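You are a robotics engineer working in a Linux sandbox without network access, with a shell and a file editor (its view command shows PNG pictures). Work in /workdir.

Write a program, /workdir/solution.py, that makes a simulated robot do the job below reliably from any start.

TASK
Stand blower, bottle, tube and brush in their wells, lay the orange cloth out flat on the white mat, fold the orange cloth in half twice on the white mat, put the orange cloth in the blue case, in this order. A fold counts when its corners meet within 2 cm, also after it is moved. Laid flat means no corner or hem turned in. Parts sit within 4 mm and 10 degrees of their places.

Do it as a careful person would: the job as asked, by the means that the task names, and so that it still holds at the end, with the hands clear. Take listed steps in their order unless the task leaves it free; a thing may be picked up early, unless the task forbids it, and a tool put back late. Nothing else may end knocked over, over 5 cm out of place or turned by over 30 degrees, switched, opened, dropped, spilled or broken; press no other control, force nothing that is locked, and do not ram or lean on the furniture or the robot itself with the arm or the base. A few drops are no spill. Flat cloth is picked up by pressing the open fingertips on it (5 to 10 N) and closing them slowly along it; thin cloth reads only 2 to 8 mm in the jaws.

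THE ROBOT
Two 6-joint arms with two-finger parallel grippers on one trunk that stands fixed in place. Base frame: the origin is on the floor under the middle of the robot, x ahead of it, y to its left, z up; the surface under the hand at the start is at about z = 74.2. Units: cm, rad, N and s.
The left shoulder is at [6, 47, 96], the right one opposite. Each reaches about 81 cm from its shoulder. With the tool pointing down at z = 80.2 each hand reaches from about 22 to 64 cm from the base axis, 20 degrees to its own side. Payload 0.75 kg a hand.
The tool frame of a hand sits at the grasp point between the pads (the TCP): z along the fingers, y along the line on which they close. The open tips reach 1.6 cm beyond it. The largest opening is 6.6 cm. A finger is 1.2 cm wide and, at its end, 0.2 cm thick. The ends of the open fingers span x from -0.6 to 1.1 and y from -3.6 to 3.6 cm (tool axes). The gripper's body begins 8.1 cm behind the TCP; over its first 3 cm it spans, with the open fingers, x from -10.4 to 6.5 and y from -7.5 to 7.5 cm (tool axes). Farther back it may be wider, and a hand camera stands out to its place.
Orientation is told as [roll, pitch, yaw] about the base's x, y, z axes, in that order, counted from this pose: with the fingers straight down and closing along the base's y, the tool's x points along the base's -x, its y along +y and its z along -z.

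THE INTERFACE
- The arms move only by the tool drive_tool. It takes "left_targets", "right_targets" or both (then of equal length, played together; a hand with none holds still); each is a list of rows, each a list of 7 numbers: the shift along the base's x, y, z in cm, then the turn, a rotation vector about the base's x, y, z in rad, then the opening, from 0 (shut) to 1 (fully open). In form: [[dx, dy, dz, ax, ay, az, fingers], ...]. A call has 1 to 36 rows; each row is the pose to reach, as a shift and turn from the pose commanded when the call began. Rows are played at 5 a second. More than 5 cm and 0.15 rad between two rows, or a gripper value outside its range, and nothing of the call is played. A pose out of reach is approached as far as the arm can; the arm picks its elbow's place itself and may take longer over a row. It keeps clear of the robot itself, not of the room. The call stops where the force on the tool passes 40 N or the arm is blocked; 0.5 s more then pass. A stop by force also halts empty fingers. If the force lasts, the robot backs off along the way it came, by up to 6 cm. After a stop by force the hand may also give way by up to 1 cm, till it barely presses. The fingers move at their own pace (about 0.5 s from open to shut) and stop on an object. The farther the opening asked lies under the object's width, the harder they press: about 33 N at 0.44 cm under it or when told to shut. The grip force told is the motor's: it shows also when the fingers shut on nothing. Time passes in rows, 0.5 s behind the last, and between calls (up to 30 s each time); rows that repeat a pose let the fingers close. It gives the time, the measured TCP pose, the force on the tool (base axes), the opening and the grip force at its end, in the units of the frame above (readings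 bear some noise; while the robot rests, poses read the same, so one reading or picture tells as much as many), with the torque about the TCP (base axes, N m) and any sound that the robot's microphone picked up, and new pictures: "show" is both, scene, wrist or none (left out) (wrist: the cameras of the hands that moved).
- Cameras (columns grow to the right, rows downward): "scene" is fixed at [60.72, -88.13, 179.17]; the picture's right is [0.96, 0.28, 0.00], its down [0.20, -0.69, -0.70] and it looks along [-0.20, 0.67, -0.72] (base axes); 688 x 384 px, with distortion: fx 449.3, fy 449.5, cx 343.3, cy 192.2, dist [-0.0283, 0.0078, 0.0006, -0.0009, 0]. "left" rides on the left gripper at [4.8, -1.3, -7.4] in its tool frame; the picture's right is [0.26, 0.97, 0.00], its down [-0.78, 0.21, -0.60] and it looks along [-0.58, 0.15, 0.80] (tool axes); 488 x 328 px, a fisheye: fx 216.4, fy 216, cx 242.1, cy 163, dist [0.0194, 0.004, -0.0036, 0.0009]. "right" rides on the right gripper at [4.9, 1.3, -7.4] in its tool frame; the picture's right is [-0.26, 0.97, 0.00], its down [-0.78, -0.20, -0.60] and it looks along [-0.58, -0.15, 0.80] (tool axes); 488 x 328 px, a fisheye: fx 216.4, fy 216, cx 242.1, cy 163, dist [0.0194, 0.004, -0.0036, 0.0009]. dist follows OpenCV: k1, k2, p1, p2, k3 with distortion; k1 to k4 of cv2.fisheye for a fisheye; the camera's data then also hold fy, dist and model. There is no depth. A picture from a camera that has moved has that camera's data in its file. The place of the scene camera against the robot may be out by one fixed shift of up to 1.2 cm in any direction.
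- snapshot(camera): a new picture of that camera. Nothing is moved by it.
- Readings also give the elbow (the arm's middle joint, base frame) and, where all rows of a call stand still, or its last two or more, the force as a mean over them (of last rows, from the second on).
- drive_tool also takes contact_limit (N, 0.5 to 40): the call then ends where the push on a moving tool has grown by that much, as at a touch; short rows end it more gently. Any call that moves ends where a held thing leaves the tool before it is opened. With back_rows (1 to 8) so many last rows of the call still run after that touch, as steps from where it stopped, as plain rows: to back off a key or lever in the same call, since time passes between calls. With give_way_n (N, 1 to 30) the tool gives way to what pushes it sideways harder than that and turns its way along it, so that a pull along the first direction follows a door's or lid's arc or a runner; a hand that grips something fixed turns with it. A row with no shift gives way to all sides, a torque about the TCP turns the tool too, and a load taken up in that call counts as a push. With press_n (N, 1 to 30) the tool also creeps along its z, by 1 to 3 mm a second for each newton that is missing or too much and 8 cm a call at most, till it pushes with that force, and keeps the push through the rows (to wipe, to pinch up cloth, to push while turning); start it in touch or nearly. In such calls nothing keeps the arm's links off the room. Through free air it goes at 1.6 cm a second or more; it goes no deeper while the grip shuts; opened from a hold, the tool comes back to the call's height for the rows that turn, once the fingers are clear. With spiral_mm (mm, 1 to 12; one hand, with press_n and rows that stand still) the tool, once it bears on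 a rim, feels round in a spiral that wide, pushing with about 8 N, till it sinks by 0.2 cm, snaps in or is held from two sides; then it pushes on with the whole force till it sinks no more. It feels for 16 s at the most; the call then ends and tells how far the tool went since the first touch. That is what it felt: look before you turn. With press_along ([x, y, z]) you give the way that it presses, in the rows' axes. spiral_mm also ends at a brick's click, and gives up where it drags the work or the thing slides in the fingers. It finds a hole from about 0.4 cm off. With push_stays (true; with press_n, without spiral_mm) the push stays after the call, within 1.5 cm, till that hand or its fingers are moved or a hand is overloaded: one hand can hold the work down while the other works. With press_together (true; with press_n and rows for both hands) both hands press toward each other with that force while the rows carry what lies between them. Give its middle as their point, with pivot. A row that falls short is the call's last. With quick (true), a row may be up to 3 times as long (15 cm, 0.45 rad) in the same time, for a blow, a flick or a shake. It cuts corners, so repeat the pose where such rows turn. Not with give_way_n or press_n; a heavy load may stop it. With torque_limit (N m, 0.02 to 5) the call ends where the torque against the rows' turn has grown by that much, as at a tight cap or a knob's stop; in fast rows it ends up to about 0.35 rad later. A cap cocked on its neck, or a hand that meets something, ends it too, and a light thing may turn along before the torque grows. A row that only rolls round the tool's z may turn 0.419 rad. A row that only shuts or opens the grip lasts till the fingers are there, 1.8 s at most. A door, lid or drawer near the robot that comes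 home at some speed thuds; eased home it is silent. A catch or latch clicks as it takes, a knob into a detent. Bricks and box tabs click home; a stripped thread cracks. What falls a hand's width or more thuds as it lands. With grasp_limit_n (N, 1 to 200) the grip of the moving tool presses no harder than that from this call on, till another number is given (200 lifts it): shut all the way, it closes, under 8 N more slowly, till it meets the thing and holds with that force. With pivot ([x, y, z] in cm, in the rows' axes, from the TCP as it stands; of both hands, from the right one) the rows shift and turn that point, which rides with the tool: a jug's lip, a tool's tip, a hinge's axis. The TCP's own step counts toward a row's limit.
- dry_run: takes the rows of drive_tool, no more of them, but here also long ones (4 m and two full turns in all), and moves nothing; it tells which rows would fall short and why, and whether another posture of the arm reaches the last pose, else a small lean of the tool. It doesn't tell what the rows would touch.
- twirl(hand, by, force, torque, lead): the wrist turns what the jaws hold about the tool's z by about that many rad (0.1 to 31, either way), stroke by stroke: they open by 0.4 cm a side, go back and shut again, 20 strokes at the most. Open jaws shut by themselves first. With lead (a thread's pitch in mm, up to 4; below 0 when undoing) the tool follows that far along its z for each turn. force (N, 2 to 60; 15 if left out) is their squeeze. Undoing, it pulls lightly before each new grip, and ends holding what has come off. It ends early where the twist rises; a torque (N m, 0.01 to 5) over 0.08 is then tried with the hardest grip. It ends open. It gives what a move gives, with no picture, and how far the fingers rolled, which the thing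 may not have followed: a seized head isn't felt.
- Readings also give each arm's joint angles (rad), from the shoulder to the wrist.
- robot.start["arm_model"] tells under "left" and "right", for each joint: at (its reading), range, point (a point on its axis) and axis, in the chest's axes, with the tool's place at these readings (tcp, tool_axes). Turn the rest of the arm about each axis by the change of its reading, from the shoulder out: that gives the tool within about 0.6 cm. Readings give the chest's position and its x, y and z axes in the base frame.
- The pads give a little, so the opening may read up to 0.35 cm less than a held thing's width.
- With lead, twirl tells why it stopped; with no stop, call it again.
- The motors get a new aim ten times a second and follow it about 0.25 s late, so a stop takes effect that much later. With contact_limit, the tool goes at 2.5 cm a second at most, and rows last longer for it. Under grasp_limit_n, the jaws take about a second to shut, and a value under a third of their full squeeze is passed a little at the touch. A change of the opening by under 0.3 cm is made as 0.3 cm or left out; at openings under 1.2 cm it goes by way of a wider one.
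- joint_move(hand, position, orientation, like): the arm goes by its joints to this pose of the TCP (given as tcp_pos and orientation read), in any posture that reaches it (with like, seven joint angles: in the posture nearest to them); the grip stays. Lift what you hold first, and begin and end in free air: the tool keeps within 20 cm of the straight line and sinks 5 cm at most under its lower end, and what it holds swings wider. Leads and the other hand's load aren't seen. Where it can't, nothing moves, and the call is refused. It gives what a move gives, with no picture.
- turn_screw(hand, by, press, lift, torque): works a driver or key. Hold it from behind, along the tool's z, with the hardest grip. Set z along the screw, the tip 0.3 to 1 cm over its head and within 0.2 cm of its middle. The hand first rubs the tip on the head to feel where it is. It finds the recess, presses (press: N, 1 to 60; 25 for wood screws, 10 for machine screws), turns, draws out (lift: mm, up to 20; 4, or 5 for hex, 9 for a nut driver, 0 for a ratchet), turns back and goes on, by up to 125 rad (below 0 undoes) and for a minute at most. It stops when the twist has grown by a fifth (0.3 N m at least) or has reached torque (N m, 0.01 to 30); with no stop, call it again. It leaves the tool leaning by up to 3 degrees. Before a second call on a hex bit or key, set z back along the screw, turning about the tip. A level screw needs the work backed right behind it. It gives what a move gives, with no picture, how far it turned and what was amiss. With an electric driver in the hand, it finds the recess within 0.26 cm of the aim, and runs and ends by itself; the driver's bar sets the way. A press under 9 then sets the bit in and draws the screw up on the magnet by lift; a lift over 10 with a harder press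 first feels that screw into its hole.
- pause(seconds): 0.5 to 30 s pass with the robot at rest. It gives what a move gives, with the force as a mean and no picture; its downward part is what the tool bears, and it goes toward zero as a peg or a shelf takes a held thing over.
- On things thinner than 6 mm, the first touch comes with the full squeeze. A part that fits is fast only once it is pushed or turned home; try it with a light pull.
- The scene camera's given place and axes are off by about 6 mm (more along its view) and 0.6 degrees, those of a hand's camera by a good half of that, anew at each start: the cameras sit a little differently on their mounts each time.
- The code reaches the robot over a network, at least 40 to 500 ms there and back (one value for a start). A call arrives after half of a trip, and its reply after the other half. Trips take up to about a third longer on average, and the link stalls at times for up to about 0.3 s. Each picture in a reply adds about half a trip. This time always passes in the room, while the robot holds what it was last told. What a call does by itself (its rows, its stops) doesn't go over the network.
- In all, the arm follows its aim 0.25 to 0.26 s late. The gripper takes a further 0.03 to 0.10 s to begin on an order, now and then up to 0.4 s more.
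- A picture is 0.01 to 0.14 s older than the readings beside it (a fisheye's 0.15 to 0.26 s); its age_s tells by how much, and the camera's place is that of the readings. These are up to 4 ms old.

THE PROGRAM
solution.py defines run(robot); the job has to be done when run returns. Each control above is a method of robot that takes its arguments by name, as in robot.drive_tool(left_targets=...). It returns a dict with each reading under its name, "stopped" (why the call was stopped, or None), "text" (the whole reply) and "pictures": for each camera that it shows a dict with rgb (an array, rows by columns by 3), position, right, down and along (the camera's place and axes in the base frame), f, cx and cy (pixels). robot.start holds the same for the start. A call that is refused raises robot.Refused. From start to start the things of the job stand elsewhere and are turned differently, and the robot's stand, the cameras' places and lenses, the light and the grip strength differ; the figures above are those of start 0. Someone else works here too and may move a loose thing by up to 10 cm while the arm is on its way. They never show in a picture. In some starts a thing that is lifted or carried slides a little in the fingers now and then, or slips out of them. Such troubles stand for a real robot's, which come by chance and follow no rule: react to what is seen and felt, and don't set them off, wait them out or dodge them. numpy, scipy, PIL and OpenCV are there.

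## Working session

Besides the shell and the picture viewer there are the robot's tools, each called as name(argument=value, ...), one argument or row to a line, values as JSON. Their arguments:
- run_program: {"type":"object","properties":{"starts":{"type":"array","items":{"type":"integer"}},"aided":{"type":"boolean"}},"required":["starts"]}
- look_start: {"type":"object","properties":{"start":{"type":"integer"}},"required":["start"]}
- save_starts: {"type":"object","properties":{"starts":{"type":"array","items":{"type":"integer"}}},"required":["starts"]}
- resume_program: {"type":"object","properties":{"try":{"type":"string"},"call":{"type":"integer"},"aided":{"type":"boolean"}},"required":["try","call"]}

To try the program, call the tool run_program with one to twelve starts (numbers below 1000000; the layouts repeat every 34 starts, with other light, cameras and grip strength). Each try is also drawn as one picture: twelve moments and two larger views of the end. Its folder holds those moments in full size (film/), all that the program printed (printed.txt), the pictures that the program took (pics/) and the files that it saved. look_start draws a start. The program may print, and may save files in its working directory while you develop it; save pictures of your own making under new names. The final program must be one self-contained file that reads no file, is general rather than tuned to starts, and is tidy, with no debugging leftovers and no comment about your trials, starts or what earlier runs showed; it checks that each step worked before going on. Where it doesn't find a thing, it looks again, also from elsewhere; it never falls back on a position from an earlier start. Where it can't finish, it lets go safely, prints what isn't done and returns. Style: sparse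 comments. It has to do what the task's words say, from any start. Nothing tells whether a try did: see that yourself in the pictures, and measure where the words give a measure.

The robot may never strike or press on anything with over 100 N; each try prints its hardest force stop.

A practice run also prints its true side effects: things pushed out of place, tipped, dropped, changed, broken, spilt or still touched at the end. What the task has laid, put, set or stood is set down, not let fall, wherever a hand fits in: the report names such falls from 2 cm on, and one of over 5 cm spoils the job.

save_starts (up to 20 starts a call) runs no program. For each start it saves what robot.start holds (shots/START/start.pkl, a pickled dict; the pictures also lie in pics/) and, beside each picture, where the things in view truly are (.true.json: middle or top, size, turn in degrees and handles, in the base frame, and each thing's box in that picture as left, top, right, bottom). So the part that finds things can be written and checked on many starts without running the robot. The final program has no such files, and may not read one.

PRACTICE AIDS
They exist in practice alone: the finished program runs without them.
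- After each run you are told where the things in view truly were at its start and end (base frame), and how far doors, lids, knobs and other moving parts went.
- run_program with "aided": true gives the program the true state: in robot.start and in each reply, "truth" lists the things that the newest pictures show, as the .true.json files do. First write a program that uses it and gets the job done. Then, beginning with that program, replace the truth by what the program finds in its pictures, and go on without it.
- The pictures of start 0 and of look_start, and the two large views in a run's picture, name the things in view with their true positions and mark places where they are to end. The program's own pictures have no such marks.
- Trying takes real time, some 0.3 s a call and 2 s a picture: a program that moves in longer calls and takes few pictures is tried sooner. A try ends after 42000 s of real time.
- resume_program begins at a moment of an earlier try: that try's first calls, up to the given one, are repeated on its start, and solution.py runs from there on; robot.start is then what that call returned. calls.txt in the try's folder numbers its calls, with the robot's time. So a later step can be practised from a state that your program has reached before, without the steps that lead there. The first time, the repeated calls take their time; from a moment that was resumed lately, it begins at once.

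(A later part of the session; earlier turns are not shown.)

View /workdir/v/a.png

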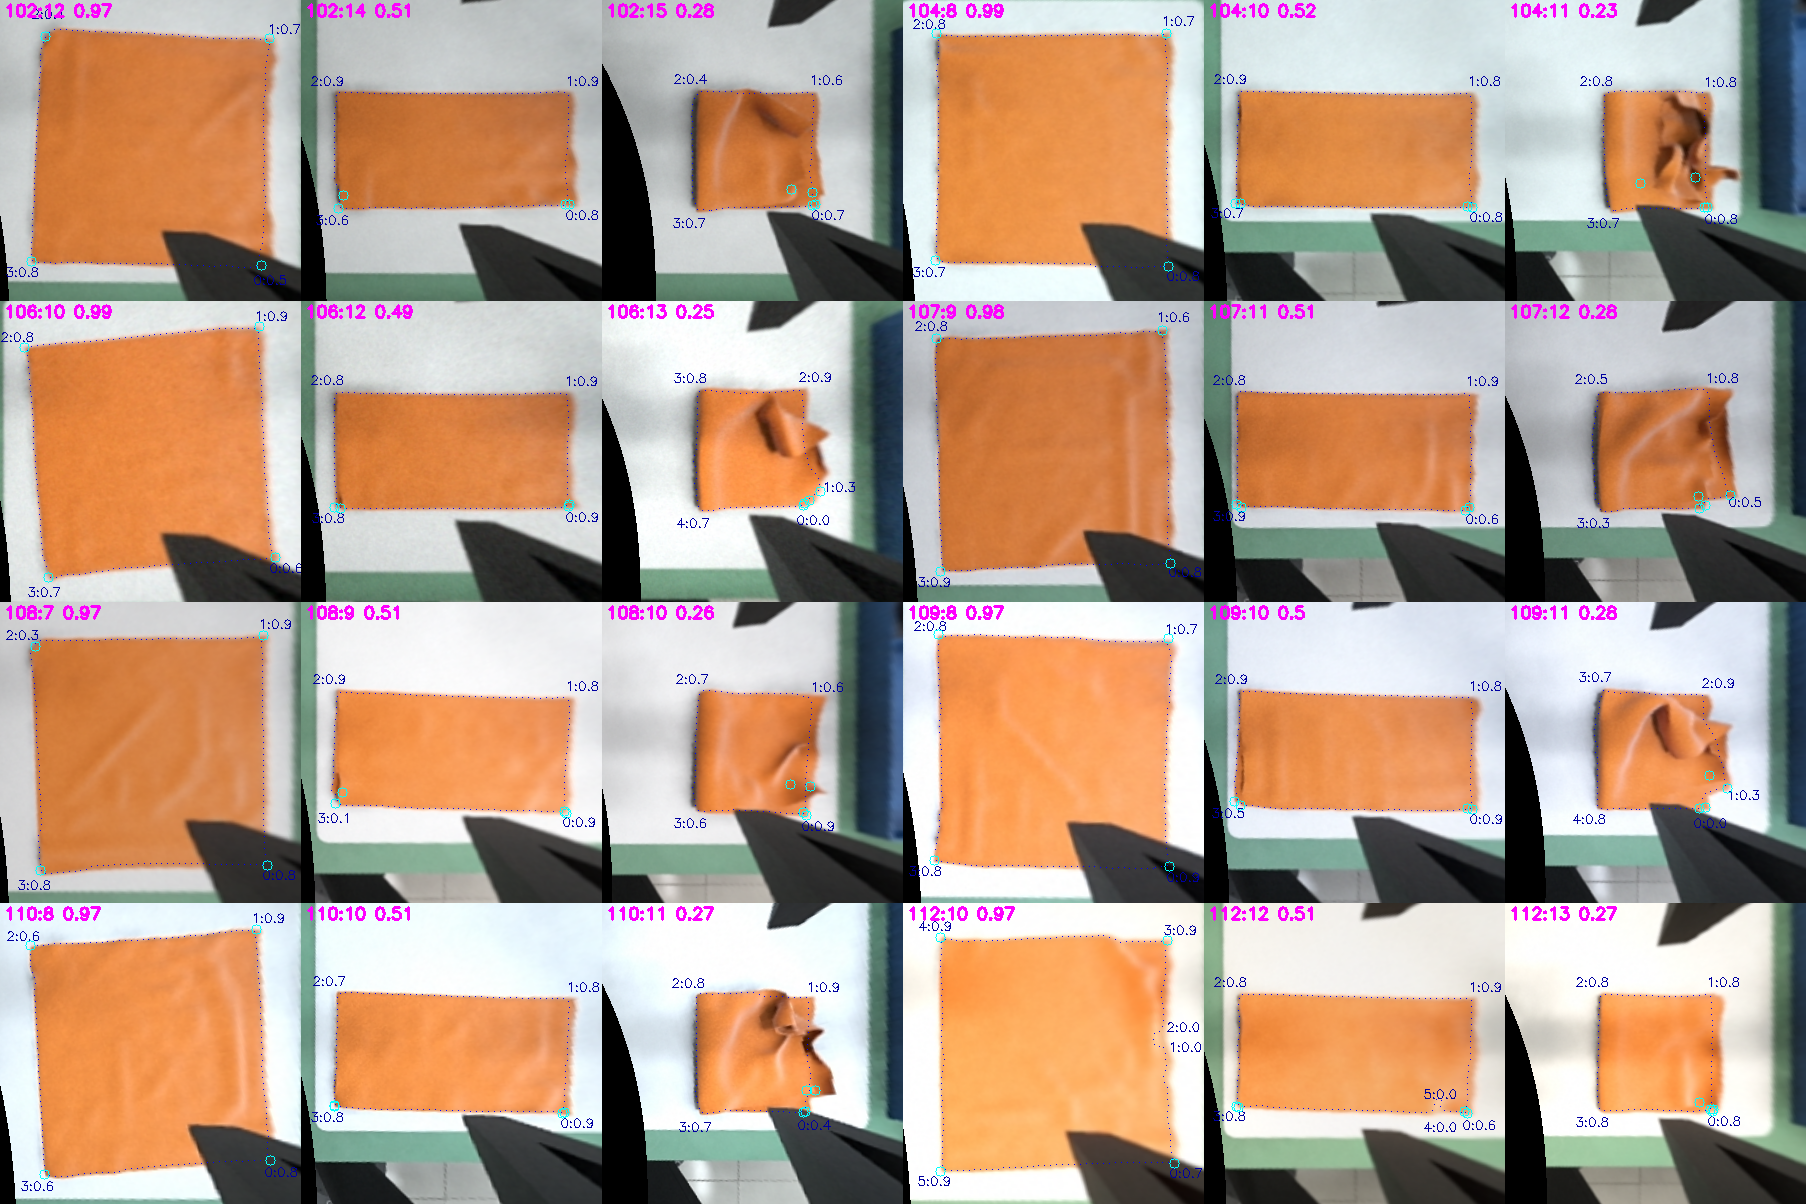

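```bash
cd /workdir && cat e61.py | cut -c1-250; ./show.sh 119 120 121 122 2>&1 | cut -c1-170; grep -h "shape 1" runs/139_start1{02,04,06,07,08,09,10,12}/log.txt | sed 's/.*CALL//' | tr '\n' ' '
```

```text
def mid_fold(c,o,w=4.0,hem=2.5,fold=1.5,press=8,two=1,lean=.45,sq=15,top=17,slack=.95):
    nr,fr,fl,nl=o.quad(); L,R=c.arms
    u=unit(fr+fl-nr-nl); v=np.cross(UP,u); near,far=(nr+nl)/2,(fr+fl)/2
    G={L:Grip(far-fold*u,bearing(v),w),R:Grip(near+hem*u,bearing(v),w,lean=lean*u)} if two else {L:Grip(near+hem*u,bearing(v),w)}
    assert all(c.can_take(a,g) for a,g in G.items())
    if two: log('gap',arms_gap({a:g.pose for a,g in G.items()}),[g.pose[1][:,2] for g in G.values()])
    c.hover(G); c.pinch(G,press,sq); tell(c,'pinch'); snap(c,'pinch',*G)
    m=np.mean([a.tip for a in G],0); P={a:at_height(m+slack*(a.tip-m),MAT_Z) for a in G}; e=c.mat.centre[1]+3-m[1]
    def go(*w,b=0,**k): c.draw({a:[(P[a]+y*v+z*UP,g.closing) for y,z in w] for a,g in G.items()},step=1.5,leans={R:two*lean*u+b*v},**k)
    go((0,8)); tell(c,'up'); snap(c,'up',[*G][-1])
    go((0,top),(e-18,top),rest=4); tell(c,'hang'); snap(c,'hang',[*G][-1])
    go((e-16.5,14),(e-13,11),(e-4,4)); tell(c,'low')
    go((e,1.3)); tell(c,'down'); snap(c,'down',[*G][-1])
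    c.release({a:4*v for a in G},{R:two*lean*u}); tell(c,'FOLDED')
    c.cloth_at=m+(e-6)*v
    o=seen(c,27); SNAPS.append(draw_note(NOTES[-1],0,210,12,o)); sheet(SNAPS,'sheet.png',6); return o
def run(robot):
    e=Exp(robot,'/workdir/runs/116_start87/packed'); V.update(popq()); log('SEEN 0 VARIANT',V)
    def body(c):
        c.cloth_at=c.mat.point(-4,3); o=seen(c,32); tell(c,'half')
        mid_fold(c,o,**V)
    record(e.c,robot,body)
== runs/119_start87
SEEN 0 VARIANT {'two': 0, 'hem': 4.0, 'w': 4.5, 'press': 9, 'top': 19}
   sides [14.36 29.63 14.41 29.16] [0.3  0.18 0.08 0.43] 0.1 pairs [ 0.37 29.61  0.91 29.3  29.32 29.6 ]
  half     0:(-11.4 17.5 0.1) 1:(-11.2 17.8 0.2) 2:(-11.2 -11.8 1.1) 3:(-11.3 -11.8 0.2) max 29.6 [6.6, 6.6] L (-2.4 18.4 26.0) top 75.3
  down [-0.01 -0.33 -0.43 74.42 13.5 ]
STOP 10 stopped in row 5 (left hand): the held thing left the tool; the commanded pose is now the measured one
  pinch    0:(-11.9 15.7 0.1) 1:(-12.0 14.8 0.3) 2:(-11.9 -10.2 0.8) 3:(-11.2 -11.9 0.2) max 27.6 [0.2, 6.6] L (-6.9 2.3 0.2) top 76.9
  up       0:(-11.9 15.8 0.1) 1:(-12.9 12.4 0.1) 2:(-14.4 -6.1 0.3) 3:(-11.2 -12.0 0.2) max 27.8 [0.2, 6.6] L (-7.3 2.8 6.7) top 82.7
  hang     0:(0.8 -1.0 0.1) 1:(-9.8 -17.3 5.8) 2:(-9.9 -17.7 6.0) 3:(-11.1 -13.8 0.1) max 20.7 [0.2, 6.6] L (-6.7 -15.2 19.1) top 94.7
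  low      0:(1.4 -0.8 0.1) 1:(-10.3 -13.6 1.3) 2:(-12.2 -13.6 1.5) 3:(-11.1 -13.9 0.1) max 18.7 [0.2, 6.6] L (-6.8 -1.0 4.0) top 79.9
  down     0:(2.4 -1.0 0.1) 1:(-10.9 -9.5 2.0) 2:(-12.7 -9.4 1.8) 3:(-10.5 -14.0 1.1) max 18.3 [0.2, 6.6] L (-6.8 3.0 1.5) top 80.2
  FOLDED   0:(2.4 -1.0 0.1) 1:(-10.9 -9.6 2.0) 2:(-12.7 -9.4 1.8) 3:(-10.5 -14.1 1.1) max 18.4 [2.01, 6.6] L (-6.9 7.2 8.5) top 80.2
   sides [12.38 10.41 16.63 19.69] [2.57 1.3  0.35 1.11] 2.4 pairs [15.95  1.82  5.24 18.41 17.36  4.61]
== runs/120_start87
SEEN 0 VARIANT {'two': 0, 'hem': 6.5, 'w': 6.0, 'press': 9, 'top': 19}
   sides [14.38 29.65 14.4  29.15] [0.3  0.23 0.04 0.45] 0.09 pairs [ 0.37 29.61  0.91 29.3  29.32 29.6 ]
  half     0:(-11.4 17.5 0.1) 1:(-11.2 17.8 0.2) 2:(-11.2 -11.8 1.1) 3:(-11.3 -11.8 0.2) max 29.6 [6.6, 6.6] L (-2.4 18.4 26.0) top 75.3
  down [ 0.14 -0.37 -0.73 74.46 16.1 ]
  pinch    0:(-10.9 15.4 0.1) 1:(-10.8 15.3 0.3) 2:(-10.1 -9.0 1.2) 3:(-10.2 -9.0 0.2) max 24.4 [0.66, 6.6] L (-4.6 2.7 0.2) top 78.1
  up       0:(-10.4 14.4 0.1) 1:(-10.2 13.3 0.3) 2:(-10.8 -6.0 0.6) 3:(-10.7 -5.9 0.1) max 20.4 [0.31, 6.6] L (-5.2 3.2 6.6) top 83.5
  hang     0:(-5.4 -17.1 3.3) 1:(-5.7 -15.9 5.2) 2:(-8.4 -19.9 8.4) 3:(-4.9 -18.5 6.6) max 6.5 [0.31, 6.6] L (-4.4 -15.6 19.6) top 96.1
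  low      0:(-7.7 -14.2 1.0) 1:(-7.5 -10.0 0.1) 2:(-10.2 -11.5 1.9) 3:(-6.6 -13.4 1.4) max 4.3 [0.31, 6.6] L (-4.5 -0.8 3.6) top 80.1
  down     0:(-7.8 -11.3 1.4) 1:(-8.0 -7.1 0.1) 2:(-10.5 -8.5 1.9) 3:(-6.8 -10.4 1.6) max 4.4 [0.31, 6.6] L (-4.6 3.0 1.5) top 78.3
  FOLDED   0:(-7.9 -11.4 1.2) 1:(-8.0 -7.1 0.1) 2:(-10.3 -7.1 1.5) 3:(-6.8 -10.1 1.4) max 4.9 [2.01, 6.6] L (-4.8 7.2 8.3) top 77.0
   sides [13.94 14.57 15.21 17.9 ] [1.41 2.3  0.98 1.  ] 2.19 pairs [4.44 2.69 4.61 1.71 4.93 3.48]
== runs/121_start87
SEEN 0 VARIANT {'two': 0, 'hem': 2.5, 'w': 6.0, 'press': 9, 'top': 19}
   sides [14.37 29.7  14.4  29.14] [0.33 0.23 0.12 0.42] 0.13 pairs [ 0.37 29.61  0.91 29.3  29.32 29.6 ]
  half     0:(-11.4 17.5 0.1) 1:(-11.2 17.8 0.2) 2:(-11.2 -11.8 1.1) 3:(-11.3 -11.8 0.2) max 29.6 [6.6, 6.6] L (-2.4 18.4 25.9) top 75.3
  down [ 0.13 -0.1  -0.25 74.44 11.  ]
  pinch    0:(-13.0 13.8 0.1) 1:(-12.9 13.3 0.3) 2:(-13.6 -8.6 1.1) 3:(-13.6 -8.8 0.2) max 22.6 [0.41, 6.6] L (-8.7 2.7 0.3) top 77.1
  up       0:(-14.0 11.9 0.1) 1:(-14.0 11.4 0.3) 2:(-16.3 -4.6 0.4) 3:(-16.3 -4.4 0.1) max 16.7 [0.39, 6.6] L (-9.2 3.3 6.6) top 83.5
  hang     0:(-12.8 -14.2 7.5) 1:(-11.3 -14.6 7.8) 2:(-15.8 -16.1 9.2) 3:(-14.5 -13.4 8.7) max 4.9 [0.39, 6.6] L (-8.6 -15.4 19.4) top 95.9
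  low      0:(-13.8 -8.1 0.1) 1:(-12.4 -9.5 0.1) 2:(-17.1 -9.6 0.4) 3:(-16.8 -9.2 0.1) max 4.7 [0.39, 6.6] L (-8.5 -0.9 3.7) top 80.6
  down     0:(-15.1 -4.3 0.1) 1:(-13.5 -6.0 0.1) 2:(-18.3 -5.4 0.9) 3:(-17.9 -5.0 0.1) max 4.9 [0.39, 6.6] L (-8.7 3.0 1.5) top 78.3
  FOLDED   0:(-15.1 -4.3 0.1) 1:(-13.5 -5.9 0.1) 2:(-18.5 -5.4 0.9) 3:(-18.0 -5.0 0.1) max 5.1 [1.99, 6.6] L (-8.8 7.1 8.4) top 77.0
   sides [14.37 13.91 14.26 15.9 ] [0.18 0.25 0.48 1.21] 0.76 pairs [2.26 5.09 1.02 2.98 3.66 4.59]
== runs/122_start87
SEEN 0 VARIANT {}
  down [ 0.03 -0.1   3.89 74.71 10.8 ]
  pinchR   0:(-11.7 16.7 0.1) 1:(-11.6 16.7 0.3) 2:(-11.2 -8.6 3.0) 3:(-10.3 -8.6 0.3) max 25.5 [6.58, 0.31] L (2.5 -9.9 10.1) top 77.4
  down [ 0.19 -0.21 -1.79 74.74  8.  ]
FAILED 606.5 Traceback (most recent call last):
  File "solution.py", line 2499, in record
    try: body(c)
         ~~~~^^^
  File "solution.py", line 2792, in body
    g_fold(c,o,**V)
    ~~~~~~^^^^^^^^^
  File "solution.py", line 2770, in g_fold
    c.pinch({L:gl},5,200); tell(c,'pinchL'); wide(c,'L',R)
    ~~~~~~~^^^^^^^^^^^^^^
  File "solution.py", line 1742, in pinch
    raise Lost("the cloth did not come between the fingers")
<run_path>.Lost: the cloth did not come between the fingers

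 [520]  [533]  [434]  [448]  [588]  [602]  [483]  [496]  [404]  [417]  [452]  [466]  [409]  [423]  [415]  [429] 
```

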